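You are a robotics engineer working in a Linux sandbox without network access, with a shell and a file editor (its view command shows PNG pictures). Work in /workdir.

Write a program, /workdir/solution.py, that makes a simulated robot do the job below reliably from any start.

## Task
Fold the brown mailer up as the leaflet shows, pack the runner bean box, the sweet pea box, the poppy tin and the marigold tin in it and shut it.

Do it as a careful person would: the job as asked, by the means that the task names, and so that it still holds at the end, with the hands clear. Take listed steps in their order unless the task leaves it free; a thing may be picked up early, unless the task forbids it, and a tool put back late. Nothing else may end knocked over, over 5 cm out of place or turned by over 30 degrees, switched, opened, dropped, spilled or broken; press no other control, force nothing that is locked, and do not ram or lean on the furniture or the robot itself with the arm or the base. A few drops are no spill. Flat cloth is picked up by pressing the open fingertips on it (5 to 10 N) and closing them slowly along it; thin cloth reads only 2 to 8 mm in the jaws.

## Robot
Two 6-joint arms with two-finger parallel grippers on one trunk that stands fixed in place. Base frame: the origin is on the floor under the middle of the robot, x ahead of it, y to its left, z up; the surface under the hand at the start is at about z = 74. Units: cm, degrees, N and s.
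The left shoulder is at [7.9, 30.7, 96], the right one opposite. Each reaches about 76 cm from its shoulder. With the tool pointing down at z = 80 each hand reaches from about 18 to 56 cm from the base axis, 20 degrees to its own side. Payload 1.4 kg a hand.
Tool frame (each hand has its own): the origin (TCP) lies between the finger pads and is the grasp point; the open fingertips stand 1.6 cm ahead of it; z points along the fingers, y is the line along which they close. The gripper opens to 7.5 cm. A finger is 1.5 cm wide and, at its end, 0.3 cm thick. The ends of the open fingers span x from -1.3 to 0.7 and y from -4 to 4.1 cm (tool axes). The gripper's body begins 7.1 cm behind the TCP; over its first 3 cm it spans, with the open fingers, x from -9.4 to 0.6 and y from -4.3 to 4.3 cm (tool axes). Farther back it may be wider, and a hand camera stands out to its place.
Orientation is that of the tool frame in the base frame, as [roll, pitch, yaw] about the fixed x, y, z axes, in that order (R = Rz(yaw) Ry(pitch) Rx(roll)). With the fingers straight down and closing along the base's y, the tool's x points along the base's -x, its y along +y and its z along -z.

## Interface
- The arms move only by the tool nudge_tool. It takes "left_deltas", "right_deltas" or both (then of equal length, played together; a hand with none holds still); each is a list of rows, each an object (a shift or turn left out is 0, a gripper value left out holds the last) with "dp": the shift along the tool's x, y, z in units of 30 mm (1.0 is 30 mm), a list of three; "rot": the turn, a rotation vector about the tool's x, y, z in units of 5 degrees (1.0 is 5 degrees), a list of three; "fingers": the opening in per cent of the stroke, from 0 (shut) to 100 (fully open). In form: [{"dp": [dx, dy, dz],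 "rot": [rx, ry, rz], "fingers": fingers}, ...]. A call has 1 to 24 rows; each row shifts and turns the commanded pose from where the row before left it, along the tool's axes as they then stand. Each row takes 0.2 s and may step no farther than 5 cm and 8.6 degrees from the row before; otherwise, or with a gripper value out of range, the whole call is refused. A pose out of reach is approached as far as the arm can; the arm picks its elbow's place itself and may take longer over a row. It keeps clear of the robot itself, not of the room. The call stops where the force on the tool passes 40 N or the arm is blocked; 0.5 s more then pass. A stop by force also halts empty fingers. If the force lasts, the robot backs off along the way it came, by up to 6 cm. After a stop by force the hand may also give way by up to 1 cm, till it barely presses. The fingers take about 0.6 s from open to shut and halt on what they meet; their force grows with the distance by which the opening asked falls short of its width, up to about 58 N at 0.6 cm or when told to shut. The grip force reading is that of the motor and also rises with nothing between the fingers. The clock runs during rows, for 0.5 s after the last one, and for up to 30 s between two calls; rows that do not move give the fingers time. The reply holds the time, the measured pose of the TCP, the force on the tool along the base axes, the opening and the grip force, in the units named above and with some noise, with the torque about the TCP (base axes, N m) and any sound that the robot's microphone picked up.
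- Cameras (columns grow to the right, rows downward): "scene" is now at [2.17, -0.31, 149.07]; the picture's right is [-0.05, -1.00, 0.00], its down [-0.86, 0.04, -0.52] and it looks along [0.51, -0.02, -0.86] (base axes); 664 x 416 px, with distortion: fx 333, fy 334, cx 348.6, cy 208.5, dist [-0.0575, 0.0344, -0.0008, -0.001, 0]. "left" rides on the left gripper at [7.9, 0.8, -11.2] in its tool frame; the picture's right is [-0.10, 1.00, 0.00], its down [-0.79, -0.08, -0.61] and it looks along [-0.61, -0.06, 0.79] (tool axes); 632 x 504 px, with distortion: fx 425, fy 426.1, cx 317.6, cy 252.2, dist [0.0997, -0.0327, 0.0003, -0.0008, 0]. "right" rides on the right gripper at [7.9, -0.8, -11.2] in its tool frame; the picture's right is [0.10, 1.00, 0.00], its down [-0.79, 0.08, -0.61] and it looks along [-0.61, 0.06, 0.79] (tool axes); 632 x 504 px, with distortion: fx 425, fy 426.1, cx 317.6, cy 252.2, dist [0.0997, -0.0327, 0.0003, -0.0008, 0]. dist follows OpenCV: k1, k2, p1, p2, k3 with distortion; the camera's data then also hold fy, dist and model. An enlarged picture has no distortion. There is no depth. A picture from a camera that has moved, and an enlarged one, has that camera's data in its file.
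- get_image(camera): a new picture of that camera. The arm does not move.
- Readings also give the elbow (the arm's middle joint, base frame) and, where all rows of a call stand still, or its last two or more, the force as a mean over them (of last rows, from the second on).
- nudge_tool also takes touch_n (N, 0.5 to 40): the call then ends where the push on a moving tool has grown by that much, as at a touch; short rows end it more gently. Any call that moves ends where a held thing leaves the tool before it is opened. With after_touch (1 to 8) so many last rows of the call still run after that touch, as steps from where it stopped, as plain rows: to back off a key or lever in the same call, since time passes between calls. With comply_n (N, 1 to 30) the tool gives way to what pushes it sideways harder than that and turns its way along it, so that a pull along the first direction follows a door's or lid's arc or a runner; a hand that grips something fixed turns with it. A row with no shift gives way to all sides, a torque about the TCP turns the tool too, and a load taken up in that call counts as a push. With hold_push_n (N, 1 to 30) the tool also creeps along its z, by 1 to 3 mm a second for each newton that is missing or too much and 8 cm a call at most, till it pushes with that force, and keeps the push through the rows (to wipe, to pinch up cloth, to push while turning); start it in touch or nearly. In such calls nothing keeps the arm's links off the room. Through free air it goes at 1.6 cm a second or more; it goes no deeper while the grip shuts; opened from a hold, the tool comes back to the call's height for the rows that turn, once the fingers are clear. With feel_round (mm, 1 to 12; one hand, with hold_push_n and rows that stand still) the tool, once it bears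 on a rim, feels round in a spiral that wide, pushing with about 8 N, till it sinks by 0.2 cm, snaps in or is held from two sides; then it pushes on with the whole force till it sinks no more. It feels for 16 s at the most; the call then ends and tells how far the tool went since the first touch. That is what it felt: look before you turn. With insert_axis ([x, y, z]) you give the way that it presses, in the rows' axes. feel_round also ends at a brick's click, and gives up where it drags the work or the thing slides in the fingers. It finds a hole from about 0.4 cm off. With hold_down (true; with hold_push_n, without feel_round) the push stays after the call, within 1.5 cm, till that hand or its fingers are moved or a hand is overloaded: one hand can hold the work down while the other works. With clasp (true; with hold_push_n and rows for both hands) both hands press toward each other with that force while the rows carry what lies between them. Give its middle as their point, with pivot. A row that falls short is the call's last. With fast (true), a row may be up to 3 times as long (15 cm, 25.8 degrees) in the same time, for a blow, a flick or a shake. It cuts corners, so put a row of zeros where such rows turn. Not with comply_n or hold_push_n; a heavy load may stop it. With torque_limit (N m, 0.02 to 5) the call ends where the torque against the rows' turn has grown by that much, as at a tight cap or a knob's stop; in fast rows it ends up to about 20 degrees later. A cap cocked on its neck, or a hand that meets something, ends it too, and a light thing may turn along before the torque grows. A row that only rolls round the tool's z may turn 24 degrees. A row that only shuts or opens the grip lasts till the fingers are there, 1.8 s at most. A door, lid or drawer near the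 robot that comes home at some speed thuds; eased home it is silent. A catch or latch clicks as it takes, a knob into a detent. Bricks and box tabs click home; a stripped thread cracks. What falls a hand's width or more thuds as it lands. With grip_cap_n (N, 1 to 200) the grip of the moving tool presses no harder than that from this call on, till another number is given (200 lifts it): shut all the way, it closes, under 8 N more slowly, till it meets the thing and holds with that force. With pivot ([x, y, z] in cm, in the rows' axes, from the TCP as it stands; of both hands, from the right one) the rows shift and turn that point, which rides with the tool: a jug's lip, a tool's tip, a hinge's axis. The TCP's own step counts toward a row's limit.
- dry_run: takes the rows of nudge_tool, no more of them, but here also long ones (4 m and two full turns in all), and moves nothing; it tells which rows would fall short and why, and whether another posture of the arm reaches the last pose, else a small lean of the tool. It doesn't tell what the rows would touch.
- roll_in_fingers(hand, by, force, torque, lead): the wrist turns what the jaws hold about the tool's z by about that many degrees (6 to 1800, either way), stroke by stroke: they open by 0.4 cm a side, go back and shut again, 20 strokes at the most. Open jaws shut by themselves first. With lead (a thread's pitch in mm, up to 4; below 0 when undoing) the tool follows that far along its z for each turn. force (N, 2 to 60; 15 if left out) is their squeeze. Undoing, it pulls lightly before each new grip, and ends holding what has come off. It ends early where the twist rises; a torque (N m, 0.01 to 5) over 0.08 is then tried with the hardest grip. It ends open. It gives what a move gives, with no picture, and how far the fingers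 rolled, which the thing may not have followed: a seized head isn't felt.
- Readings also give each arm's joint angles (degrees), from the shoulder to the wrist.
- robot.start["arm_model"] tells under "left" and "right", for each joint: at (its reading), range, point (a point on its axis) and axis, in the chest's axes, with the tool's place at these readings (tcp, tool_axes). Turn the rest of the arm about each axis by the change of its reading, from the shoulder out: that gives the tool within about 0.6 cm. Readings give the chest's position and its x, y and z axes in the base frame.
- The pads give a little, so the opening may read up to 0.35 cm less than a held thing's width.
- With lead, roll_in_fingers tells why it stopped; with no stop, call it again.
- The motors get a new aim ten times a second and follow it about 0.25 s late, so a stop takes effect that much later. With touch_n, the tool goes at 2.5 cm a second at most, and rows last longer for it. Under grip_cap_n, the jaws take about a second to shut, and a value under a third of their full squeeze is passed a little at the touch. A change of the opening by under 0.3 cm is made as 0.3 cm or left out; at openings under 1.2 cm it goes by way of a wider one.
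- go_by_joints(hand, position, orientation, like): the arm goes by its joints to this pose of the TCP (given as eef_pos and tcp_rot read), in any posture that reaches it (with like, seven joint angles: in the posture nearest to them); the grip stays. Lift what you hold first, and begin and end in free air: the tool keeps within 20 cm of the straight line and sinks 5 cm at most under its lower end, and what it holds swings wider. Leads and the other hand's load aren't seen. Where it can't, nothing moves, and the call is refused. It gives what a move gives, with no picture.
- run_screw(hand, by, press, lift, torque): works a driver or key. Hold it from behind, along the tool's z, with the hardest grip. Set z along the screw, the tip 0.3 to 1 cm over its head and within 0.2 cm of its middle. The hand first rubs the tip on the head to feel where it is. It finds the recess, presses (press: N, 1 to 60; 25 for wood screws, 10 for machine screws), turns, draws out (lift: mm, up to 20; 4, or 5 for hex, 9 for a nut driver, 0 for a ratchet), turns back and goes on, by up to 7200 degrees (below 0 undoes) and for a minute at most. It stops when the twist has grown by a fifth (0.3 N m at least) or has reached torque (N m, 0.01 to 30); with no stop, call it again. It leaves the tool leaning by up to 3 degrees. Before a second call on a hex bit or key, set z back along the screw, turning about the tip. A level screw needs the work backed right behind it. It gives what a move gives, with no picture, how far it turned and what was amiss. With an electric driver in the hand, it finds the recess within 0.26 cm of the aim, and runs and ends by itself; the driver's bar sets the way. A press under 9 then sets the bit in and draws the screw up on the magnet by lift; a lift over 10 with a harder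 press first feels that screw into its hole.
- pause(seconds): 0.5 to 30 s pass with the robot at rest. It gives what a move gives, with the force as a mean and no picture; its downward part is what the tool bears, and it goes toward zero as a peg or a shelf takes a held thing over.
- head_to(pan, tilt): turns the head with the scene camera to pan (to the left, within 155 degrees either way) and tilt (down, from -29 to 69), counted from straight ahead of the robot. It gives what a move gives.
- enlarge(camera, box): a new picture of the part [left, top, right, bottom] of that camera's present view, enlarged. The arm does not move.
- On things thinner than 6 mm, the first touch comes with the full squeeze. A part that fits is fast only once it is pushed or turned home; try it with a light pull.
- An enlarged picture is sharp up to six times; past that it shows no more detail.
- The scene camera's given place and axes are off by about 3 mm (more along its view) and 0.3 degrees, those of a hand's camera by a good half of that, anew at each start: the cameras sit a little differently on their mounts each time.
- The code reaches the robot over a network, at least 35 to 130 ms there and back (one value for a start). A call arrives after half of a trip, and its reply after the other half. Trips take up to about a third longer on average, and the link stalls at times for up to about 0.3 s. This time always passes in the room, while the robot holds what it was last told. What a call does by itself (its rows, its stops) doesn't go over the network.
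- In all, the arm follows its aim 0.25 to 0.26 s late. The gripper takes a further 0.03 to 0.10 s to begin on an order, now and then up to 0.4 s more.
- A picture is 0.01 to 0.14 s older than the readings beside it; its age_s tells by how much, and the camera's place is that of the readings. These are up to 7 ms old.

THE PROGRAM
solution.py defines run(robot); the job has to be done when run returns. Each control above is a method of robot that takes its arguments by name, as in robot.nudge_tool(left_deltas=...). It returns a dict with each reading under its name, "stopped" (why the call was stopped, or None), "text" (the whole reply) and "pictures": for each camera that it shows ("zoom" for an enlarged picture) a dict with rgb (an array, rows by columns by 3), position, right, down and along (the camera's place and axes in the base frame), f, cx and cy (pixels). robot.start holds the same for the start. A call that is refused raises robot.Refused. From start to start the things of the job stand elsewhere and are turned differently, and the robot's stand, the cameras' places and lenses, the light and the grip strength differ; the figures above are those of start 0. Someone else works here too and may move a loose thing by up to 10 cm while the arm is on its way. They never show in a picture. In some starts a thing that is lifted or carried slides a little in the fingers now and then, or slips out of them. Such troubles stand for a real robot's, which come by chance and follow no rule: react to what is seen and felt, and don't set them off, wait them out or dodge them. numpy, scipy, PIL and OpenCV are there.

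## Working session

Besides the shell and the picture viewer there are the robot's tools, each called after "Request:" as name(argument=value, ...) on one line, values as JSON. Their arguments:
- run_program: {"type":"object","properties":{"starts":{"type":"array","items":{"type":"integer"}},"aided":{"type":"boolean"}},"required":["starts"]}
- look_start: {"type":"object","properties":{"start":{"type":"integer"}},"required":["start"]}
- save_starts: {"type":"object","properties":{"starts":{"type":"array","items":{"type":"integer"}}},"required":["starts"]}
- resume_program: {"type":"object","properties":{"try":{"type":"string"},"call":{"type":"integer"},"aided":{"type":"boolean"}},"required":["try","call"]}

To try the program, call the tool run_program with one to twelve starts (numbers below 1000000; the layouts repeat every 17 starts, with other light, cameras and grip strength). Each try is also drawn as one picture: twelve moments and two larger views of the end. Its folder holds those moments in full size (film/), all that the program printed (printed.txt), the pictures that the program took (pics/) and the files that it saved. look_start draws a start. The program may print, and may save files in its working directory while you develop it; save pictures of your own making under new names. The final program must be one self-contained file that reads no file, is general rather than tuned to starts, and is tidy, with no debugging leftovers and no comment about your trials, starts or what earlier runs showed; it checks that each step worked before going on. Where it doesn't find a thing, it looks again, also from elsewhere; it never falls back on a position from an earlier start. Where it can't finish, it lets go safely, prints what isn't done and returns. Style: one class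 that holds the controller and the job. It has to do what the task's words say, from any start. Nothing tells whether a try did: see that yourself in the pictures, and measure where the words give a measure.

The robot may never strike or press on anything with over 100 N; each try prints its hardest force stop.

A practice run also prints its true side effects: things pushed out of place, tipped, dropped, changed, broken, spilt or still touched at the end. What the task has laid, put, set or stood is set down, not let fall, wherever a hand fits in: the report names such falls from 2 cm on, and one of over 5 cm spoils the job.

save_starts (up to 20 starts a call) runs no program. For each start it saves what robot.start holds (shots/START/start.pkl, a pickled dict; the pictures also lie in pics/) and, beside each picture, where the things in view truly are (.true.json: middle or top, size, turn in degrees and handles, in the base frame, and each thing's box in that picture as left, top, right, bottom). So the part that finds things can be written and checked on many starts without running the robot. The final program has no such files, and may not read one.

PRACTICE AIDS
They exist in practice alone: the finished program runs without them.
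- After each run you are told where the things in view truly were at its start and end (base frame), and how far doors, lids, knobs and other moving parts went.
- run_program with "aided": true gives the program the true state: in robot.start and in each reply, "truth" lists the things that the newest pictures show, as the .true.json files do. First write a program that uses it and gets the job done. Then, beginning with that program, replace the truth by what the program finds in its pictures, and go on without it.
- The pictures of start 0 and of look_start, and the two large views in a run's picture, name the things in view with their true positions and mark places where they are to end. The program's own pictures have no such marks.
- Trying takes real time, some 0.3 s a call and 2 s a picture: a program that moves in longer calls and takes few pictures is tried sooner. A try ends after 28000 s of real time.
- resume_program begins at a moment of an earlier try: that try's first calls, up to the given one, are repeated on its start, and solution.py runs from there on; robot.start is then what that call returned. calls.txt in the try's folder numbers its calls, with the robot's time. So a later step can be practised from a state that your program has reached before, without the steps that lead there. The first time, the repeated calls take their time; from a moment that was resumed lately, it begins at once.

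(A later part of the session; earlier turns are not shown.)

Request:
run_program(starts=[310,311,312,313,314,315,316,317,318,319], aided=false)

```text
start 310: the program ran to its end; ended at 921 s after 382 calls; force stops 0; side effects: none; picture: runs/120_start310/film.png
truly, at the start (base frame, cm): brown mailer middle [41.8, 10.0, 74.1], turned -134.0 degrees; runner bean box middle [48.0, 46.3, 75.0], turned -160.0 degrees; brown mailer inside top [42.1, 9.7, 74.3], turned -134.0 degrees; sweet pea box middle [28.2, 48.2, 74.9], turned -8.0 degrees; poppy tin middle [57.1, -27.7, 74.8], turned -115.0 degrees; marigold tin middle [37.2, -20.2, 74.8], turned -13.0 degrees; brown mailer right inner wall middle [28.4, -4.0, 74.1], turned to 0.0 degrees (shut 90.0, open 0.0); brown mailer left front ear middle [44.2, 24.6, 74.1], turned to -0.0 degrees (shut 90.0, open 0.0); brown mailer front wall middle [35.7, 15.9, 74.1], turned to 0.0 degrees (shut 90.0, open 0.0); brown mailer right wall top middle [30.6, -1.7, 74.1], turned to 0.0 degrees (shut 90.0, open 0.0); brown mailer right outer wall middle [32.8, 0.6, 74.1], turned to -0.0 degrees (shut 90.0, open 0.0); brown mailer right back ear middle [39.4, -4.7, 74.1], turned to 0.0 degrees (shut 90.0, open 0.0); brown mailer right front ear middle [27.3, 7.0, 74.1], turned to -0.0 degrees (shut 90.0, open 0.0); brown mailer left outer wall middle [50.8, 19.3, 74.1], turned to -0.0 degrees (shut 90.0, open 0.0); brown mailer left wall top middle [53.1, 21.7, 74.1], turned to 0.0 degrees (shut 90.0, open 0.0); brown mailer left inner wall middle [55.3, 24.0, 74.1], turned to 0.0 degrees (shut 90.0, open 0.0)
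truly, at the end (base frame, cm): brown mailer middle [41.7, 4.1, 74.1], turned -88.0 degrees; sweet pea box middle [42.0, 1.3, 75.2], turned 7.0 degrees; brown mailer left wall top middle [41.4, 13.8, 80.0], turned to 82.7 degrees (shut 90.0, open 0.0); brown mailer left front ear middle [38.2, 13.7, 76.9], turned to 89.6 degrees (shut 90.0, open 0.0); brown mailer left outer wall middle [41.4, 14.2, 77.1], turned to 89.6 degrees (shut 90.0, open 0.0); brown mailer left inner wall middle [41.4, 13.5, 77.2], turned to 96.5 degrees (shut 90.0, open 0.0); brown mailer left lid wing middle [41.5, 12.7, 77.6], turned to 97.5 degrees (shut 90.0, open 0.0)
truly, parts that move: brown mailer right inner wall turns from 90 (shut) to 0 (open) degrees: 0 at the start, -1.5 to 109.7 on the way, 96.1 at the end; brown mailer left front ear turns from 90 (shut) to 0 (open) degrees: -0 at the start, -14.6 to 172 on the way, 89.6 at the end; brown mailer front wall turns from 90 (shut) to 0 (open) degrees: 0 at the start, 0 to 143.9 on the way, 89.3 at the end; brown mailer right wall top turns from 90 (shut) to 0 (open) degrees: 0 at the start, -3.6 to 97 on the way, 83.1 at the end; brown mailer right outer wall turns from 90 (shut) to 0 (open) degrees: -0 at the start, -0 to 90.9 on the way, 89.6 at the end; brown mailer right back ear turns from 90 (shut) to 0 (open) degrees: 0 at the start, -18.8 to 155.4 on the way, 89.5 at the end; brown mailer right front ear turns from 90 (shut) to 0 (open) degrees: -0 at the start, -16.9 to 169.9 on the way, 89.5 at the end; brown mailer left outer wall turns from 90 (shut) to 0 (open) degrees: -0 at the start, -0 to 90.4 on the way, 89.6 at the end
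The mailer is folded, packed and shut.

start 311: the program ran to its end; ended at 941 s after 370 calls; force stops 0; side effects: none; picture: runs/120_start311/film.png
truly, at the start (base frame, cm): brown mailer middle [44.4, 10.1, 74.1], turned -32.0 degrees; runner bean box middle [50.3, 44.9, 75.0], turned 175.0 degrees; brown mailer inside top [44.6, 10.5, 74.3], turned -32.0 degrees; sweet pea box middle [34.1, 42.3, 74.9], turned -149.0 degrees; poppy tin middle [52.3, -28.1, 74.8], turned 91.0 degrees; marigold tin middle [51.0, -16.0, 74.8], turned 45.0 degrees; brown mailer left back ear middle [38.6, 23.8, 74.1], turned to 0.0 degrees (shut 90.0, open 0.0); brown mailer left inner wall middle [28.1, 20.6, 74.1], turned to 0.0 degrees (shut 90.0, open 0.0); brown mailer left wall top middle [30.7, 18.9, 74.1], turned to 0.0 degrees (shut 90.0, open 0.0); brown mailer left lid wing middle [44.2, 30.5, 74.1], turned to 0.0 degrees (shut 90.0, open 0.0); brown mailer left outer wall middle [33.5, 17.1, 74.1], turned to -0.0 degrees (shut 90.0, open 0.0); brown mailer left front ear middle [29.6, 9.6, 74.1], turned to -0.0 degrees (shut 90.0, open 0.0); brown mailer back wall middle [49.0, 17.4, 74.1], turned to -0.0 degrees (shut 90.0, open 0.0); brown mailer lid middle [53.5, 24.4, 74.1], turned to -0.0 degrees (shut 90.0, open 0.0); brown mailer tuck flap middle [57.8, 31.2, 74.1], turned to -0.0 degrees (shut 90.0, open 0.0); brown mailer front wall middle [39.9, 3.0, 74.1], turned to 0.0 degrees (shut 90.0, open 0.0)
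truly, at the end (base frame, cm): brown mailer middle [40.8, 3.4, 74.1], turned -84.0 degrees; sweet pea box middle [41.1, 0.3, 75.2], turned 175.0 degrees; brown mailer left wall top middle [39.8, 13.1, 80.0], turned to 83.0 degrees (shut 90.0, open 0.0); brown mailer left front ear middle [36.6, 12.8, 76.9], turned to 89.5 degrees (shut 90.0, open 0.0); brown mailer left outer wall middle [39.8, 13.4, 77.1], turned to 89.6 degrees (shut 90.0, open 0.0); brown mailer left inner wall middle [39.8, 12.7, 77.2], turned to 96.2 degrees (shut 90.0, open 0.0); brown mailer left lid wing middle [40.0, 12.0, 77.6], turned to 98.1 degrees (shut 90.0, open 0.0)
truly, parts that move: brown mailer left back ear turns from 90 (shut) to 0 (open) degrees: 0 at the start, -18.6 to 152.3 on the way, 89.5 at the end; brown mailer left inner wall turns from 90 (shut) to 0 (open) degrees: 0 at the start, 0 to 107.8 on the way, 96.2 at the end; brown mailer left wall top turns from 90 (shut) to 0 (open) degrees: 0 at the start, 0 to 99 on the way, 83 at the end; brown mailer left lid wing turns from 90 (shut) to 0 (open) degrees: 0 at the start, 0 to 166.9 on the way, 98.1 at the end; brown mailer left outer wall turns from 90 (shut) to 0 (open) degrees: -0 at the start, -0 to 90.4 on the way, 89.6 at the end; brown mailer left front ear turns from 90 (shut) to 0 (open) degrees: -0 at the start, -12.8 to 172 on the way, 89.5 at the end; brown mailer back wall turns from 90 (shut) to 0 (open) degrees: -0 at the start, -0 to 144.3 on the way, 91.1 at the end; brown mailer lid turns from 90 (shut) to 0 (open) degrees: -0 at the start, -7.8 to 91.4 on the way, 91.4 at the end
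The mailer is folded, packed and shut.

start 312: the program ran to its end; ended at 1049 s after 438 calls; force stops 0; side effects: none; picture: runs/120_start312/film.png
truly, at the start (base frame, cm): brown mailer middle [46.3, -3.5, 74.1], turned -104.0 degrees; runner bean box middle [61.3, 25.4, 75.0], turned -72.0 degrees; brown mailer inside top [46.7, -3.6, 74.3], turned -104.0 degrees; sweet pea box middle [38.4, 27.0, 74.9], turned -17.0 degrees; poppy tin middle [58.5, -40.3, 74.8], turned -125.0 degrees; marigold tin middle [50.7, -28.8, 74.8], turned -82.0 degrees; brown mailer right wall top middle [42.4, -19.2, 74.1], turned to 0.0 degrees (shut 90.0, open 0.0); brown mailer right front ear middle [35.2, -13.3, 74.1], turned to -0.0 degrees (shut 90.0, open 0.0); brown mailer right inner wall middle [41.6, -22.3, 74.1], turned to 0.0 degrees (shut 90.0, open 0.0); brown mailer right outer wall middle [43.2, -16.1, 74.1], turned to -0.0 degrees (shut 90.0, open 0.0); brown mailer right back ear middle [51.5, -17.4, 74.1], turned to 0.0 degrees (shut 90.0, open 0.0); brown mailer front wall middle [38.1, -1.4, 74.1], turned to 0.0 degrees (shut 90.0, open 0.0); brown mailer left front ear middle [41.1, 10.4, 74.1], turned to -0.0 degrees (shut 90.0, open 0.0); brown mailer back wall middle [54.6, -5.6, 74.1], turned to -0.0 degrees (shut 90.0, open 0.0); brown mailer right lid wing middle [60.2, -18.4, 74.1], turned to 0.0 degrees (shut 90.0, open 0.0); brown mailer left outer wall middle [49.5, 9.1, 74.1], turned to -0.0 degrees (shut 90.0, open 0.0)
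truly, at the end (base frame, cm): brown mailer middle [38.7, -0.8, 74.1], turned -90.0 degrees; sweet pea box middle [39.2, -3.9, 75.2], turned -1.0 degrees; brown mailer right wall top middle [38.7, -10.6, 80.0], turned to 82.6 degrees (shut 90.0, open 0.0); brown mailer right front ear middle [35.5, -10.6, 76.9], turned to 89.5 degrees (shut 90.0, open 0.0); brown mailer left wall top middle [38.7, 9.0, 80.0], turned to 82.7 degrees (shut 90.0, open 0.0); brown mailer right outer wall middle [38.7, -10.9, 77.1], turned to 89.6 degrees (shut 90.0, open 0.0); brown mailer left front ear middle [35.5, 8.9, 76.9], turned to 89.5 degrees (shut 90.0, open 0.0); brown mailer right inner wall middle [38.7, -10.2, 77.2], turned to 96.6 degrees (shut 90.0, open 0.0); brown mailer left outer wall middle [38.7, 9.3, 77.1], turned to 89.6 degrees (shut 90.0, open 0.0); brown mailer right lid wing middle [38.7, -9.5, 77.6], turned to 96.9 degrees (shut 90.0, open 0.0); brown mailer left inner wall middle [38.7, 8.6, 77.2], turned to 96.5 degrees (shut 90.0, open 0.0); brown mailer left lid wing middle [38.7, 7.9, 77.6], turned to 96.9 degrees (shut 90.0, open 0.0)
truly, parts that move: brown mailer right wall top turns from 90 (shut) to 0 (open) degrees: 0 at the start, -0.1 to 97.6 on the way, 82.6 at the end; brown mailer right front ear turns from 90 (shut) to 0 (open) degrees: -0 at the start, -13.6 to 163.5 on the way, 89.5 at the end; brown mailer right inner wall turns from 90 (shut) to 0 (open) degrees: 0 at the start, -0.1 to 109.4 on the way, 96.6 at the end; brown mailer right outer wall turns from 90 (shut) to 0 (open) degrees: -0 at the start, -0 to 90.5 on the way, 89.6 at the end; brown mailer right back ear turns from 90 (shut) to 0 (open) degrees: 0 at the start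, -20.6 to 152.3 on the way, 89.5 at the end; brown mailer front wall turns from 90 (shut) to 0 (open) degrees: 0 at the start, -0.1 to 142.8 on the way, 89.4 at the end; brown mailer left front ear turns from 90 (shut) to 0 (open) degrees: -0 at the start, -12.2 to 172 on the way, 89.5 at the end; brown mailer back wall turns from 90 (shut) to 0 (open) degrees: -0 at the start, -0 to 145 on the way, 90.9 at the end
The mailer is folded, packed and shut.

start 313: the program ran to its end; ended at 1001 s after 429 calls; force stops 0; side effects: none; picture: runs/120_start313/film.png
truly, at the start (base frame, cm): brown mailer middle [46.2, -4.8, 74.1], turned -161.0 degrees; runner bean box middle [40.8, 14.5, 75.0], turned 20.0 degrees; brown mailer inside top [46.3, -5.2, 74.3], turned -161.0 degrees; sweet pea box middle [44.5, 27.7, 74.9], turned 178.0 degrees; poppy tin middle [39.0, -46.4, 74.8], turned 137.0 degrees; marigold tin middle [35.0, -33.7, 74.8], turned -121.0 degrees; brown mailer right front ear middle [31.9, -0.8, 74.1], turned to -0.0 degrees (shut 90.0, open 0.0); brown mailer right inner wall middle [27.8, -11.1, 74.1], turned to 0.0 degrees (shut 90.0, open 0.0); brown mailer right wall top middle [30.8, -10.1, 74.1], turned to 0.0 degrees (shut 90.0, open 0.0); brown mailer right back ear middle [37.3, -16.7, 74.1], turned to 0.0 degrees (shut 90.0, open 0.0); brown mailer right outer wall middle [33.9, -9.0, 74.1], turned to -0.0 degrees (shut 90.0, open 0.0); brown mailer front wall middle [43.4, 3.2, 74.1], turned to 0.0 degrees (shut 90.0, open 0.0); brown mailer right lid wing middle [41.2, -24.5, 74.1], turned to 0.0 degrees (shut 90.0, open 0.0); brown mailer back wall middle [48.9, -12.9, 74.1], turned to -0.0 degrees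 (shut 90.0, open 0.0); brown mailer lid middle [51.6, -20.9, 74.1], turned to -0.0 degrees (shut 90.0, open 0.0); brown mailer left front ear middle [55.0, 7.1, 74.1], turned to -0.0 degrees (shut 90.0, open 0.0)
truly, at the end (base frame, cm): brown mailer middle [41.6, -3.4, 74.1], turned -87.0 degrees; sweet pea box middle [41.9, -6.3, 75.2], turned -179.0 degrees; brown mailer right wall top middle [42.1, -13.1, 80.0], turned to 83.0 degrees (shut 90.0, open 0.0); drain plate middle [39.0, 76.5, 74.9], turned -90.0 degrees; brown mailer right front ear middle [38.9, -13.3, 76.9], turned to 89.5 degrees (shut 90.0, open 0.0); brown mailer right outer wall middle [42.2, -13.5, 77.1], turned to 89.6 degrees (shut 90.0, open 0.0); brown mailer right inner wall middle [42.1, -12.8, 77.2], turned to 96.2 degrees (shut 90.0, open 0.0); brown mailer right lid wing middle [42.1, -12.0, 77.6], turned to 98.2 degrees (shut 90.0, open 0.0)
truly, parts that move: brown mailer right front ear turns from 90 (shut) to 0 (open) degrees: -0 at the start, -18.3 to 172 on the way, 89.5 at the end; brown mailer right inner wall turns from 90 (shut) to 0 (open) degrees: 0 at the start, 0 to 110.5 on the way, 96.2 at the end; brown mailer right wall top turns from 90 (shut) to 0 (open) degrees: 0 at the start, 0 to 98 on the way, 83 at the end; brown mailer right back ear turns from 90 (shut) to 0 (open) degrees: 0 at the start, -19.8 to 147 on the way, 89.5 at the end; brown mailer right outer wall turns from 90 (shut) to 0 (open) degrees: -0 at the start, -0 to 90.8 on the way, 89.6 at the end; brown mailer front wall turns from 90 (shut) to 0 (open) degrees: 0 at the start, 0 to 144.4 on the way, 89.4 at the end; brown mailer right lid wing turns from 90 (shut) to 0 (open) degrees: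 0 at the start, 0 to 167 on the way, 98.2 at the end; brown mailer back wall turns from 90 (shut) to 0 (open) degrees: -0 at the start, -0 to 144.7 on the way, 90.9 at the end
The mailer is folded, packed and shut.

start 314: the program ran to its end; ended at 883 s after 364 calls; force stops 0; side effects: none; picture: runs/120_start314/film.png
truly, at the start (base frame, cm): brown mailer middle [39.4, -6.9, 74.1], turned -82.0 degrees; runner bean box middle [50.6, 17.7, 75.0], turned -42.0 degrees; brown mailer inside top [39.8, -6.8, 74.3], turned -82.0 degrees; sweet pea box middle [30.8, 37.5, 74.9], turned 104.0 degrees; poppy tin middle [44.0, -43.9, 74.8], turned 118.0 degrees; brown mailer right front ear middle [32.7, -20.1, 74.1], turned to -0.0 degrees (shut 90.0, open 0.0); brown mailer right wall top middle [41.6, -22.9, 74.1], turned to 0.0 degrees (shut 90.0, open 0.0); brown mailer right outer wall middle [41.2, -19.7, 74.1], turned to -0.0 degrees (shut 90.0, open 0.0); brown mailer right inner wall middle [42.0, -26.1, 74.1], turned to 0.0 degrees (shut 90.0, open 0.0); brown mailer front wall middle [31.0, -8.0, 74.1], turned to 0.0 degrees (shut 90.0, open 0.0); brown mailer right back ear middle [49.4, -17.8, 74.1], turned to 0.0 degrees (shut 90.0, open 0.0); brown mailer back wall middle [47.9, -5.7, 74.1], turned to -0.0 degrees (shut 90.0, open 0.0); brown mailer right lid wing middle [57.8, -15.5, 74.1], turned to 0.0 degrees (shut 90.0, open 0.0); brown mailer left front ear middle [29.4, 4.1, 74.1], turned to -0.0 degrees (shut 90.0, open 0.0); brown mailer left inner wall middle [36.8, 12.4, 74.1], turned to 0.0 degrees (shut 90.0, open 0.0); brown mailer left outer wall middle [37.7, 6.0, 74.1], turned to -0.0 degrees (shut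 90.0, open 0.0)
truly, at the end (base frame, cm): brown mailer middle [40.0, -0.7, 74.1], turned -90.0 degrees; sweet pea box middle [40.5, -3.7, 75.2], turned -2.0 degrees; brown mailer left wall top middle [40.0, 9.1, 80.0], turned to 83.0 degrees (shut 90.0, open 0.0); brown mailer right wall top middle [40.1, -10.4, 80.0], turned to 82.7 degrees (shut 90.0, open 0.0); brown mailer left front ear middle [36.8, 9.1, 77.0], turned to 89.5 degrees (shut 90.0, open 0.0); brown mailer right front ear middle [36.9, -10.4, 77.0], turned to 89.5 degrees (shut 90.0, open 0.0); brown mailer left outer wall middle [40.0, 9.4, 77.1], turned to 89.6 degrees (shut 90.0, open 0.0); brown mailer right outer wall middle [40.1, -10.8, 77.1], turned to 89.6 degrees (shut 90.0, open 0.0); brown mailer left inner wall middle [40.0, 8.7, 77.2], turned to 96.2 degrees (shut 90.0, open 0.0); brown mailer right inner wall middle [40.1, -10.1, 77.2], turned to 96.6 degrees (shut 90.0, open 0.0); brown mailer left lid wing middle [40.0, 8.0, 77.6], turned to 97.6 degrees (shut 90.0, open 0.0); brown mailer right lid wing middle [40.1, -9.3, 77.6], turned to 98.6 degrees (shut 90.0, open 0.0); drain plate middle [39.0, 81.5, 74.9], turned -90.0 degrees
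truly, parts that move: brown mailer right front ear turns from 90 (shut) to 0 (open) degrees: -0 at the start, -14.3 to 165.5 on the way, 89.5 at the end; brown mailer right wall top turns from 90 (shut) to 0 (open) degrees: 0 at the start, -3.8 to 97.8 on the way, 82.7 at the end; brown mailer right outer wall turns from 90 (shut) to 0 (open) degrees: -0 at the start, -0 to 90.5 on the way, 89.6 at the end; brown mailer right inner wall turns from 90 (shut) to 0 (open) degrees: 0 at the start, -1.5 to 107.9 on the way, 96.6 at the end; brown mailer front wall turns from 90 (shut) to 0 (open) degrees: 0 at the start, -0.1 to 143.1 on the way, 89.2 at the end; brown mailer right back ear turns from 90 (shut) to 0 (open) degrees: 0 at the start, -19.4 to 146.8 on the way, 89.5 at the end; brown mailer back wall turns from 90 (shut) to 0 (open) degrees: -0 at the start, -0 to 144.6 on the way, 91.2 at the end; brown mailer right lid wing turns from 90 (shut) to 0 (open) degrees: 0 at the start, 0 to 165.1 on the way, 98.6 at the end
The mailer is folded, packed and shut.

start 315: the program ran to its end; ended at 956 s after 399 calls; force stops 0; side effects: none; picture: runs/120_start315/film.png
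truly, at the start (base frame, cm): brown mailer middle [31.3, -0.2, 74.1], turned -99.0 degrees; runner bean box middle [32.8, 36.5, 75.0], turned 43.0 degrees; brown mailer inside top [31.7, -0.3, 74.3], turned -99.0 degrees; sweet pea box middle [48.8, 18.0, 74.9], turned -130.0 degrees; poppy tin middle [40.0, -32.6, 74.8], turned -169.0 degrees; marigold tin middle [39.7, -22.1, 74.8], turned -69.0 degrees; brown mailer left outer wall middle [33.4, 12.6, 74.1], turned to -0.0 degrees (shut 90.0, open 0.0); brown mailer left wall top middle [34.0, 15.8, 74.1], turned to 0.0 degrees (shut 90.0, open 0.0); brown mailer right back ear middle [37.6, -13.7, 74.1], turned to 0.0 degrees (shut 90.0, open 0.0); brown mailer right inner wall middle [28.1, -19.4, 74.1], turned to 0.0 degrees (shut 90.0, open 0.0); brown mailer left front ear middle [25.0, 13.2, 74.1], turned to -0.0 degrees (shut 90.0, open 0.0); brown mailer right wall top middle [28.6, -16.3, 74.1], turned to 0.0 degrees (shut 90.0, open 0.0); brown mailer right outer wall middle [29.1, -13.1, 74.1], turned to -0.0 degrees (shut 90.0, open 0.0); brown mailer left inner wall middle [34.5, 18.9, 74.1], turned to 0.0 degrees (shut 90.0, open 0.0); brown mailer left back ear middle [41.6, 10.4, 74.1], turned to 0.0 degrees (shut 90.0, open 0.0); brown mailer right lid wing middle [46.3, -14.0, 74.1], turned to 0.0 degrees (shut 90.0, open 0.0)
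truly, at the end (base frame, cm): brown mailer middle [40.3, -0.2, 74.1], turned -89.0 degrees; sweet pea box middle [40.7, -3.1, 75.2], turned 179.0 degrees; brown mailer right wall top middle [40.5, -9.9, 80.0], turned to 82.5 degrees (shut 90.0, open 0.0); brown mailer right front ear middle [37.3, -10.0, 77.0], turned to 89.5 degrees (shut 90.0, open 0.0); drain plate middle [34.0, 81.5, 74.9], turned -90.0 degrees; brown mailer left wall top middle [40.2, 9.6, 80.0], turned to 82.5 degrees (shut 90.0, open 0.0); brown mailer right outer wall middle [40.5, -10.3, 77.1], turned to 89.6 degrees (shut 90.0, open 0.0); brown mailer left front ear middle [37.0, 9.6, 77.0], turned to 89.5 degrees (shut 90.0, open 0.0); brown mailer right inner wall middle [40.5, -9.5, 77.2], turned to 96.7 degrees (shut 90.0, open 0.0); brown mailer left outer wall middle [40.2, 9.9, 77.1], turned to 89.6 degrees (shut 90.0, open 0.0); brown mailer right lid wing middle [40.5, -8.8, 77.6], turned to 99.0 degrees (shut 90.0, open 0.0); brown mailer left inner wall middle [40.2, 9.2, 77.2], turned to 96.7 degrees (shut 90.0, open 0.0)
truly, parts that move: brown mailer left outer wall turns from 90 (shut) to 0 (open) degrees: -0 at the start, -0 to 90.5 on the way, 89.6 at the end; brown mailer left wall top turns from 90 (shut) to 0 (open) degrees: 0 at the start, 0 to 99.1 on the way, 82.5 at the end; brown mailer right back ear turns from 90 (shut) to 0 (open) degrees: 0 at the start, -21.9 to 146.9 on the way, 89.5 at the end; brown mailer right inner wall turns from 90 (shut) to 0 (open) degrees: 0 at the start, -0.4 to 109.9 on the way, 96.7 at the end; brown mailer left front ear turns from 90 (shut) to 0 (open) degrees: -0 at the start, -14 to 172 on the way, 89.5 at the end; brown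 mailer right wall top turns from 90 (shut) to 0 (open) degrees: 0 at the start, -0.3 to 98.2 on the way, 82.5 at the end; brown mailer right outer wall turns from 90 (shut) to 0 (open) degrees: -0 at the start, -0 to 90.5 on the way, 89.6 at the end; brown mailer left inner wall turns from 90 (shut) to 0 (open) degrees: 0 at the start, 0 to 107.6 on the way, 96.7 at the end
The mailer is folded, packed and shut.

start 316: the program ran to its end; ended at 955 s after 386 calls; force stops 0; side effects: none; picture: runs/120_start316/film.png
truly, at the start (base frame, cm): brown mailer middle [45.4, 3.2, 74.1], turned 100.0 degrees; runner bean box middle [41.2, 34.9, 75.0], turned 108.0 degrees; brown mailer inside top [45.0, 3.1, 74.3], turned 100.0 degrees; sweet pea box middle [55.4, 42.5, 74.9], turned -108.0 degrees; poppy tin middle [33.5, -25.6, 74.8], turned -87.0 degrees; brown mailer left lid wing middle [30.5, -10.6, 74.1], turned to 0.0 degrees (shut 90.0, open 0.0); brown mailer left back ear middle [39.1, -10.3, 74.1], turned to 0.0 degrees (shut 90.0, open 0.0); brown mailer lid middle [28.7, 0.3, 74.1], turned to -0.0 degrees (shut 90.0, open 0.0); brown mailer right lid wing middle [26.7, 11.2, 74.1], turned to 0.0 degrees (shut 90.0, open 0.0); brown mailer right back ear middle [35.0, 13.8, 74.1], turned to 0.0 degrees (shut 90.0, open 0.0); brown mailer back wall middle [36.9, 1.7, 74.1], turned to -0.0 degrees (shut 90.0, open 0.0); brown mailer left outer wall middle [47.6, -9.6, 74.1], turned to -0.0 degrees (shut 90.0, open 0.0); brown mailer tuck flap middle [20.8, -1.0, 74.1], turned to -0.0 degrees (shut 90.0, open 0.0); brown mailer left wall top middle [48.1, -12.8, 74.1], turned to 0.0 degrees (shut 90.0, open 0.0); brown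 mailer left inner wall middle [48.6, -16.0, 74.1], turned to 0.0 degrees (shut 90.0, open 0.0); brown mailer right wall top middle [42.6, 19.2, 74.1], turned to 0.0 degrees (shut 90.0, open 0.0)
truly, at the end (base frame, cm): brown mailer middle [40.2, 3.2, 74.1], turned -91.0 degrees; sweet pea box middle [40.4, 0.3, 75.2], turned 177.0 degrees; brown mailer left wall top middle [40.4, 13.0, 80.0], turned to 82.7 degrees (shut 90.0, open 0.0); brown mailer left front ear middle [37.2, 13.1, 77.0], turned to 89.6 degrees (shut 90.0, open 0.0); brown mailer left outer wall middle [40.4, 13.3, 77.1], turned to 89.6 degrees (shut 90.0, open 0.0); brown mailer left inner wall middle [40.4, 12.6, 77.2], turned to 96.5 degrees (shut 90.0, open 0.0); brown mailer left lid wing middle [40.4, 11.8, 77.6], turned to 98.8 degrees (shut 90.0, open 0.0)
truly, parts that move: brown mailer left lid wing turns from 90 (shut) to 0 (open) degrees: 0 at the start, 0 to 164.8 on the way, 98.8 at the end; brown mailer left back ear turns from 90 (shut) to 0 (open) degrees: 0 at the start, -2.6 to 155.3 on the way, 89.5 at the end; brown mailer lid turns from 90 (shut) to 0 (open) degrees: -0 at the start, -6.5 to 91.2 on the way, 91.2 at the end; brown mailer right lid wing turns from 90 (shut) to 0 (open) degrees: 0 at the start, 0 to 165.3 on the way, 98.9 at the end; brown mailer right back ear turns from 90 (shut) to 0 (open) degrees: 0 at the start, -15.3 to 156.7 on the way, 89.5 at the end; brown mailer back wall turns from 90 (shut) to 0 (open) degrees: -0 at the start, -0 to 143.3 on the way, 91.2 at the end; brown mailer left outer wall turns from 90 (shut) to 0 (open) degrees: -0 at the start, -0 to 90.5 on the way, 89.6 at the end; brown mailer tuck flap turns from 90 (shut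) to 0 (open) degrees: -0 at the start, -0 to 116.4 on the way, 88.3 at the end
The mailer is folded, packed and shut.

start 317: the program ran to its end; ended at 1389 s after 701 calls; force stops 0; side effects: none; picture: runs/120_start317/film.png
truly, at the start (base frame, cm): brown mailer middle [55.2, -15.1, 74.1], turned 109.0 degrees; runner bean box middle [73.7, 17.8, 75.0], turned -89.0 degrees; brown mailer inside top [54.8, -15.3, 74.3], turned 109.0 degrees; sweet pea box middle [40.6, 11.4, 74.9], turned 163.0 degrees; poppy tin middle [64.3, -47.7, 74.8], turned 128.0 degrees; marigold tin middle [50.9, -40.0, 74.8], turned -94.0 degrees; brown mailer left lid wing middle [42.7, -31.2, 74.1], turned to 0.0 degrees (shut 90.0, open 0.0); brown mailer tuck flap middle [31.6, -23.3, 74.1], turned to -0.0 degrees (shut 90.0, open 0.0)
truly, at the end (base frame, cm): brown mailer middle [39.4, -6.4, 74.1], turned -90.0 degrees; runner bean box middle [53.8, 42.2, 75.0], turned 4.0 degrees; brown mailer inside top [39.8, -6.4, 74.3], turned -90.0 degrees; sweet pea box middle [40.1, 38.8, 74.9], turned -165.0 degrees; poppy tin middle [64.3, -47.7, 74.8], turned 128.0 degrees; marigold tin middle [39.6, -55.0, 74.8], turned 144.0 degrees; brown mailer right wall top middle [39.4, -20.0, 79.1], turned to 41.6 degrees (shut 90.0, open 0.0); brown mailer right inner wall middle [39.4, -17.2, 80.2], turned to 71.1 degrees (shut 90.0, open 0.0); brown mailer right lid wing middle [46.7, -17.5, 85.4], turned to 0.1 degrees (shut 90.0, open 0.0); brown mailer right front ear middle [35.8, -16.2, 77.3], turned to 88.1 degrees (shut 90.0, open 0.0); brown mailer right outer wall middle [39.4, -18.3, 76.5], turned to 52.2 degrees (shut 90.0, open 0.0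); brown mailer right back ear middle [43.0, -16.2, 77.2], turned to 88.1 degrees (shut 90.0, open 0.0); brown mailer left inner wall middle [39.5, 13.0, 74.3], turned to 0.3 degrees (shut 90.0, open 0.0); brown mailer left wall top middle [39.5, 9.8, 74.2], turned to 0.3 degrees (shut 90.0, open 0.0)
truly, parts that move: brown mailer left lid wing turns from 90 (shut) to 0 (open) degrees: 0 at the start, 0 to 0.8 on the way, 0.8 at the end; brown mailer tuck flap turns from 90 (shut) to 0 (open) degrees: -0 at the start, -0.1 to 1.1 on the way, 1.1 at the end; brown mailer lid turns from 90 (shut) to 0 (open) degrees: -0 at the start, -2 to 0.9 on the way, -0.5 at the end; brown mailer left back ear turns from 90 (shut) to 0 (open) degrees: 0 at the start, -16.4 to 150.7 on the way, 88.8 at the end; brown mailer back wall turns from 90 (shut) to 0 (open) degrees: -0 at the start, -0 to 149.2 on the way, 81.8 at the end; brown mailer right inner wall turns from 90 (shut) to 0 (open) degrees: 0 at the start, 0 to 119.2 on the way, 71.1 at the end; brown mailer right wall top turns from 90 (shut) to 0 (open) degrees: 0 at the start, -0.1 to 76.6 on the way, 41.6 at the end; brown mailer right outer wall turns from 90 (shut) to 0 (open) degrees: -0 at the start, -0 to 90.8 on the way, 52.2 at the end
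Stopped, as the card does not stay as it should. Not done: locking the right side; locking the left side; packing the seeds; bending the wings and the flap in; shutting the lid.

start 318: the program ran to its end; ended at 1012 s after 427 calls; force stops 0; side effects: none; picture: runs/120_start318/film.png
truly, at the start (base frame, cm): brown mailer middle [40.6, 2.8, 74.1], turned -98.0 degrees; runner bean box middle [59.9, 25.6, 75.0], turned 107.0 degrees; brown mailer inside top [41.0, 2.8, 74.3], turned -98.0 degrees; sweet pea box middle [39.5, 33.7, 74.9], turned 64.0 degrees; poppy tin middle [44.2, -25.5, 74.8], turned -159.0 degrees; marigold tin middle [57.8, -24.0, 74.8], turned -19.0 degrees; brown mailer right inner wall middle [37.8, -16.4, 74.1], turned to 0.0 degrees (shut 90.0, open 0.0); brown mailer left inner wall middle [43.3, 22.1, 74.1], turned to 0.0 degrees (shut 90.0, open 0.0); brown mailer left front ear middle [34.0, 16.1, 74.1], turned to -0.0 degrees (shut 90.0, open 0.0); brown mailer right wall top middle [38.3, -13.2, 74.1], turned to 0.0 degrees (shut 90.0, open 0.0); brown mailer left wall top middle [42.9, 18.9, 74.1], turned to 0.0 degrees (shut 90.0, open 0.0); brown mailer left outer wall middle [42.4, 15.7, 74.1], turned to -0.0 degrees (shut 90.0, open 0.0); brown mailer right outer wall middle [38.7, -10.0, 74.1], turned to -0.0 degrees (shut 90.0, open 0.0); brown mailer right front ear middle [30.5, -8.1, 74.1], turned to -0.0 degrees (shut 90.0, open 0.0)
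truly, at the end (base frame, cm): brown mailer middle [40.2, 3.3, 74.1], turned -89.0 degrees; sweet pea box middle [40.6, 0.2, 75.2], turned -1.0 degrees; brown mailer left wall top middle [40.0, 13.0, 80.0], turned to 82.0 degrees (shut 90.0, open 0.0); brown mailer left front ear middle [36.8, 12.9, 76.9], turned to 89.6 degrees (shut 90.0, open 0.0); brown mailer left outer wall middle [40.0, 13.4, 77.1], turned to 89.6 degrees (shut 90.0, open 0.0); brown mailer left inner wall middle [40.0, 12.6, 77.2], turned to 97.2 degrees (shut 90.0, open 0.0); brown mailer left lid wing middle [40.1, 12.0, 77.6], turned to 96.6 degrees (shut 90.0, open 0.0)
truly, parts that move: brown mailer right inner wall turns from 90 (shut) to 0 (open) degrees: 0 at the start, 0 to 109.9 on the way, 97 at the end; brown mailer left inner wall turns from 90 (shut) to 0 (open) degrees: 0 at the start, 0 to 102.7 on the way, 97.2 at the end; brown mailer left front ear turns from 90 (shut) to 0 (open) degrees: -0 at the start, -12.2 to 172 on the way, 89.6 at the end; brown mailer right wall top turns from 90 (shut) to 0 (open) degrees: 0 at the start, 0 to 97.2 on the way, 82.2 at the end; brown mailer left wall top turns from 90 (shut) to 0 (open) degrees: 0 at the start, 0 to 99 on the way, 82 at the end; brown mailer left outer wall turns from 90 (shut) to 0 (open) degrees: -0 at the start, -0 to 90.4 on the way, 89.6 at the end; brown mailer right outer wall turns from 90 (shut) to 0 (open) degrees: -0 at the start, -0 to 90.5 on the way, 89.6 at the end; brown mailer right front ear turns from 90 (shut) to 0 (open) degrees: -0 at the start, -10.4 to 164.4 on the way, 89.5 at the end
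The mailer is folded, packed and shut.

start 319: the program ran to its end; ended at 921 s after 376 calls; force stops 0; side effects: none; picture: runs/120_start319/film.png
truly, at the start (base frame, cm): brown mailer middle [27.0, 11.5, 74.1], turned -123.0 degrees; runner bean box middle [42.6, 44.3, 75.0], turned -136.0 degrees; brown mailer inside top [27.3, 11.3, 74.3], turned -123.0 degrees; sweet pea box middle [31.2, 42.4, 74.9], turned -174.0 degrees; poppy tin middle [41.3, -24.1, 74.8], turned -62.0 degrees; marigold tin middle [23.2, -31.4, 74.8], turned -159.0 degrees; brown mailer right back ear middle [27.4, -3.3, 74.1], turned to 0.0 degrees (shut 90.0, open 0.0); brown mailer left wall top middle [35.8, 25.1, 74.1], turned to 0.0 degrees (shut 90.0, open 0.0); brown mailer left inner wall middle [37.6, 27.8, 74.1], turned to 0.0 degrees (shut 90.0, open 0.0); brown mailer left front ear middle [26.6, 26.4, 74.1], turned to -0.0 degrees (shut 90.0, open 0.0); brown mailer left outer wall middle [34.1, 22.4, 74.1], turned to -0.0 degrees (shut 90.0, open 0.0); brown mailer right outer wall middle [19.9, 0.6, 74.1], turned to -0.0 degrees (shut 90.0, open 0.0); brown mailer right lid wing middle [35.2, -7.1, 74.1], turned to 0.0 degrees (shut 90.0, open 0.0); brown mailer right wall top middle [18.1, -2.1, 74.1], turned to 0.0 degrees (shut 90.0, open 0.0); brown mailer right inner wall middle [16.4, -4.8, 74.1], turned to 0.0 degrees (shut 90.0, open 0.0); brown mailer back wall middle [34.2, 6.8, 74.1], turned to -0.0 degrees (shut 90.0, open 0.0)
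truly, at the end (base frame, cm): brown mailer middle [39.4, 4.2, 74.1], turned -90.0 degrees; sweet pea box middle [39.8, 1.0, 75.2], turned 178.0 degrees; brown mailer left wall top middle [39.4, 14.0, 80.0], turned to 83.3 degrees (shut 90.0, open 0.0); brown mailer left front ear middle [36.2, 14.0, 77.0], turned to 89.5 degrees (shut 90.0, open 0.0); brown mailer left outer wall middle [39.4, 14.3, 77.1], turned to 89.6 degrees (shut 90.0, open 0.0); brown mailer left inner wall middle [39.4, 13.6, 77.2], turned to 96.0 degrees (shut 90.0, open 0.0); brown mailer left lid wing middle [39.4, 12.9, 77.6], turned to 96.8 degrees (shut 90.0, open 0.0)
truly, parts that move: brown mailer right back ear turns from 90 (shut) to 0 (open) degrees: 0 at the start, -20.1 to 152.8 on the way, 89.5 at the end; brown mailer left wall top turns from 90 (shut) to 0 (open) degrees: 0 at the start, 0 to 99.1 on the way, 83.3 at the end; brown mailer left inner wall turns from 90 (shut) to 0 (open) degrees: 0 at the start, 0 to 102.1 on the way, 96 at the end; brown mailer left front ear turns from 90 (shut) to 0 (open) degrees: -0 at the start, -10.2 to 172 on the way, 89.5 at the end; brown mailer left outer wall turns from 90 (shut) to 0 (open) degrees: -0 at the start, -0 to 90.5 on the way, 89.6 at the end; brown mailer right outer wall turns from 90 (shut) to 0 (open) degrees: -0 at the start, -0 to 90.5 on the way, 89.6 at the end; brown mailer right lid wing turns from 90 (shut) to 0 (open) degrees: 0 at the start, 0 to 165.7 on the way, 99.2 at the end; brown mailer right wall top turns from 90 (shut) to 0 (open) degrees: 0 at the start, 0 to 97.5 on the way, 82.9 at the end
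The mailer is folded, packed and shut.
```

View /workdir/runs/120_start317/film.png

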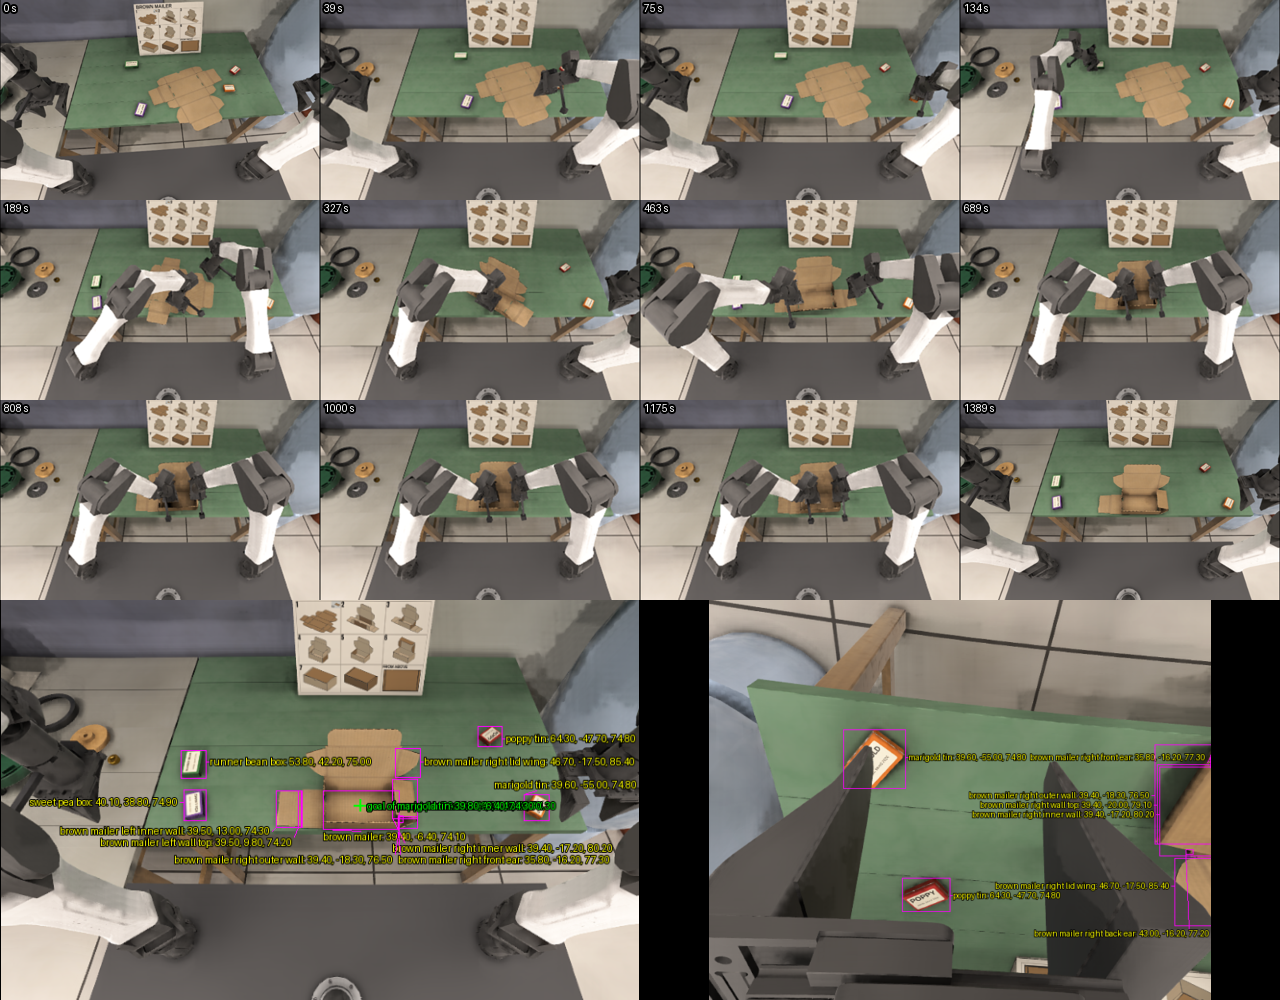

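View /workdir/runs/120_start319/film.png

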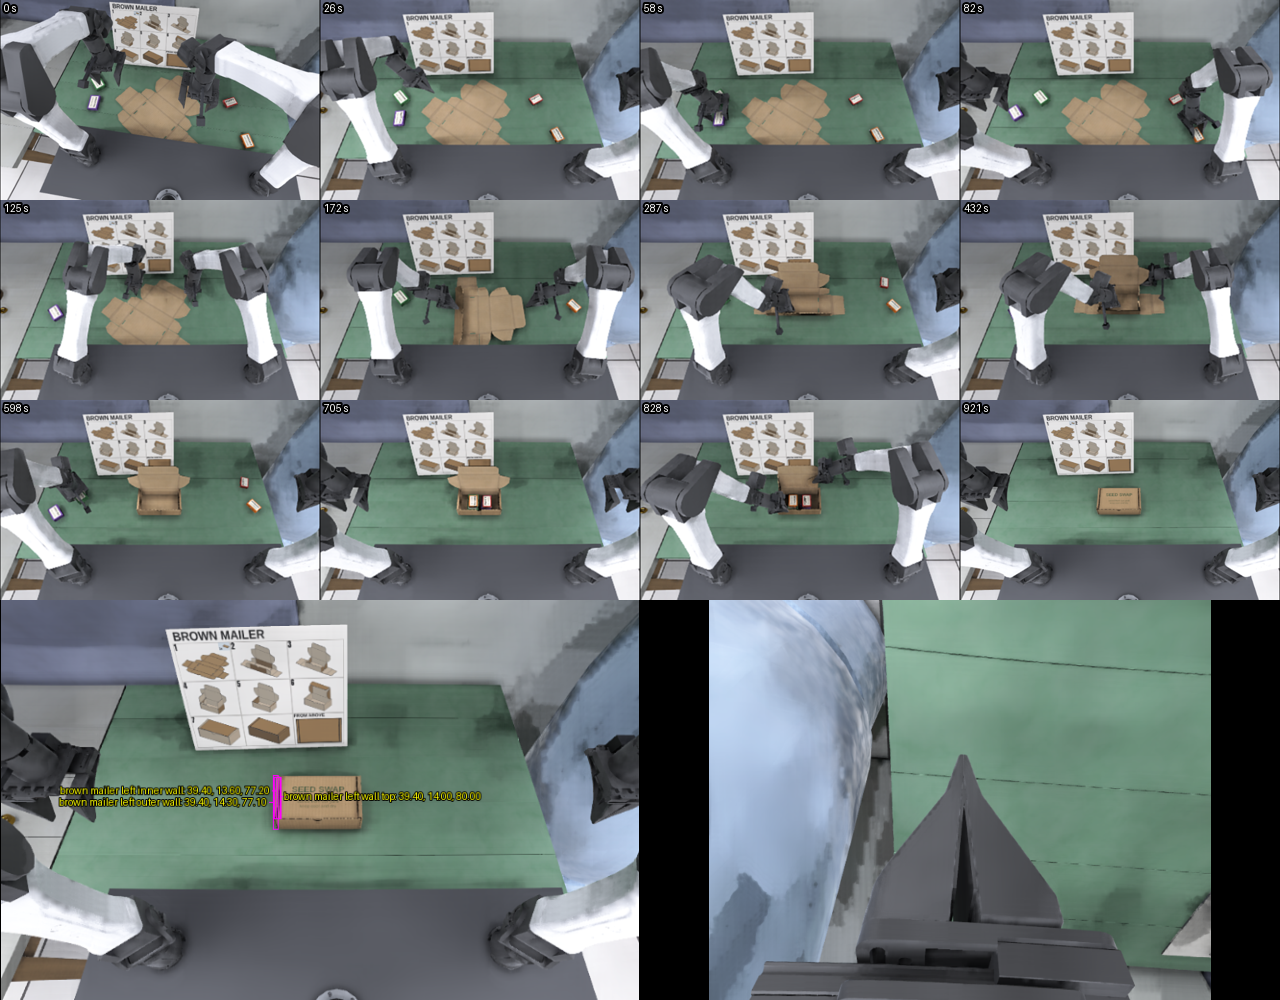

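```bash
cd /workdir && cp solution.py bak/final_120.py; ls runs/120_start317 runs/120_start317/pics | head -80; cat src/i_job.py
```

```text
runs/120_start317:
calls.txt
film
film.png
pics
printed.txt
solution.py

runs/120_start317/pics:
000_left.json
000_left.png
000_right.json
000_right.png
000_scene.json
000_scene.png
004_scene.json
004_scene.png
005_scene.json
005_scene.png
006_zoom.json
006_zoom.png
008_left.json
008_left.png
011_left.json
011_left.png
013_left.json
013_left.png
015_left.json
015_left.png
018_left.json
018_left.png
020_left.json
020_left.png
022_left.json
022_left.png
025_left.json
025_left.png
027_scene.json
027_scene.png
028_zoom.json
028_zoom.png
030_right.json
030_right.png
033_right.json
033_right.png
035_right.json
035_right.png
038_right.json
038_right.png
040_right.json
040_right.png
042_right.json
042_right.png
045_right.json
045_right.png
047_right.json
047_right.png
050_scene.json
050_scene.png
051_zoom.json
051_zoom.png
052_zoom.json
052_zoom.png
053_zoom.json
053_zoom.png
054_zoom.json
054_zoom.png
055_zoom.json
055_zoom.png
056_zoom.json
056_zoom.png
057_zoom.json
057_zoom.png
058_zoom.json
058_zoom.png
059_zoom.json
059_zoom.png
060_zoom.json
060_zoom.png
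061_zoom.json

    # ----- The job -----

    def repeat(self, action, done, *outcomes, tries=4):
        """Act and look until the mailer is as wanted. Outcomes are what a failed try may leave."""
        for _ in range(tries):
            if done():
                return
            try:
                action()
            except Interrupted as trouble:
                print(f"Looking again: {trouble}.")
                self.log("INTERRUPTED", trouble)
                self.let_go()
            self.look(*outcomes)
        if not done():
            raise Unfinished("the card does not stay as it should")

    def prepare(self):
        """Find the table and the blank, and calibrate both arms on the blank."""
        self.move({hand: [(None, None, 0)] for hand in HANDS})
        self.park()
        for head in HEAD_VIEWS:
            self.robot.head_to(**head)
            try:
                self.survey()
                self.find_blank()
                break
            except Unfinished as trouble:
                print(f"Looking again: {trouble}.")
        else:
            raise Unfinished("the flat mailer was not found")
        for hand in HANDS:
            self.calibrate(hand)

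    def face_robot(self):
        if len(self.locked) == 2:
            self.repeat(self.square_up, lambda: self.is_facing(1.3), tries=6)
        elif not self.is_facing(2):
            self.repeat(self.drag if self.locked else self.carry, self.is_facing, tries=6)

    def do_walls(self):
        self.place_blank()
        self.repeat(self.raise_walls, lambda: min(self.angles["front"], self.angles["back"]) > 72,
                    dict(front=84, back=14, floor=12), dict(front=20, back=6, floor=6), dict(front=84, back=40))
        self.repeat(self.carry, self.is_facing, tries=6)

    def do_ears(self):
        for hand in HANDS[::-1]:
            self.repeat(lambda: self.fold_ears(hand), lambda: not self.ears_out(hand), dict(front=78, back=66))

    def do_side(self, hand):
        def parts(*angles):
            return {f"{hand} {part}": angle for part, angle in zip(LOCKED_SIDE, angles)}

        def act():
            if self.angles[hand + " outer"] < 15 and self.ears_out(hand):
                self.fold_ears(hand)
            else:
                self.lock_side(hand)

        self.clicks = 0
        self.repeat(act, lambda: self.clicks >= 2 and self.angles[hand + " outer"] > 80,
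                    parts(0, 2, 14), parts(48, 15, 25), parts(50, 45, 60), tries=5)
        self.angles.update(locked_side(hand))
        self.seen = self.state()
        self.locked.append(hand)
        self.press_side(hand)

    def do_creases(self):
        for hand in HANDS:
            self.repeat(lambda: self.crease_wing(hand), lambda: self.angles[hand + " wing"] > 85, {hand + " wing": 62})
        self.repeat(self.crease_flap, lambda: self.angles["flap"] > 28)

    def do_lid(self):
        self.repeat(self.tuck, lambda: self.angles["lid"] > 86,
                    dict(lid=24, flap=58), dict(lid=44, flap=50), dict(lid=55, flap=35))

    def steps(self):
        return {"finding the mailer": self.prepare,
                "laying the seed packs aside": self.clear_table,
                "raising the front and back walls": self.do_walls,
                "folding the ears in": self.do_ears,
                "locking the right side": lambda: self.do_side("right"),
                "locking the left side": lambda: self.do_side("left"),
                "packing the seeds": self.pack,
                "bending the wings and the flap in": self.do_creases,
                "shutting the lid": self.do_lid}

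    def work(self):
        steps = self.steps()
        for k, step in enumerate(steps.values()):
            try:
                step()
            except (Unfinished, self.robot.Refused) as trouble:
                print(f"Stopped, as {trouble}. Not done: {'; '.join(list(steps)[k:])}.")
                with suppress(self.robot.Refused):
                    self.let_go()
                    self.park()
                return
        print("The mailer is folded, packed and shut.")
```

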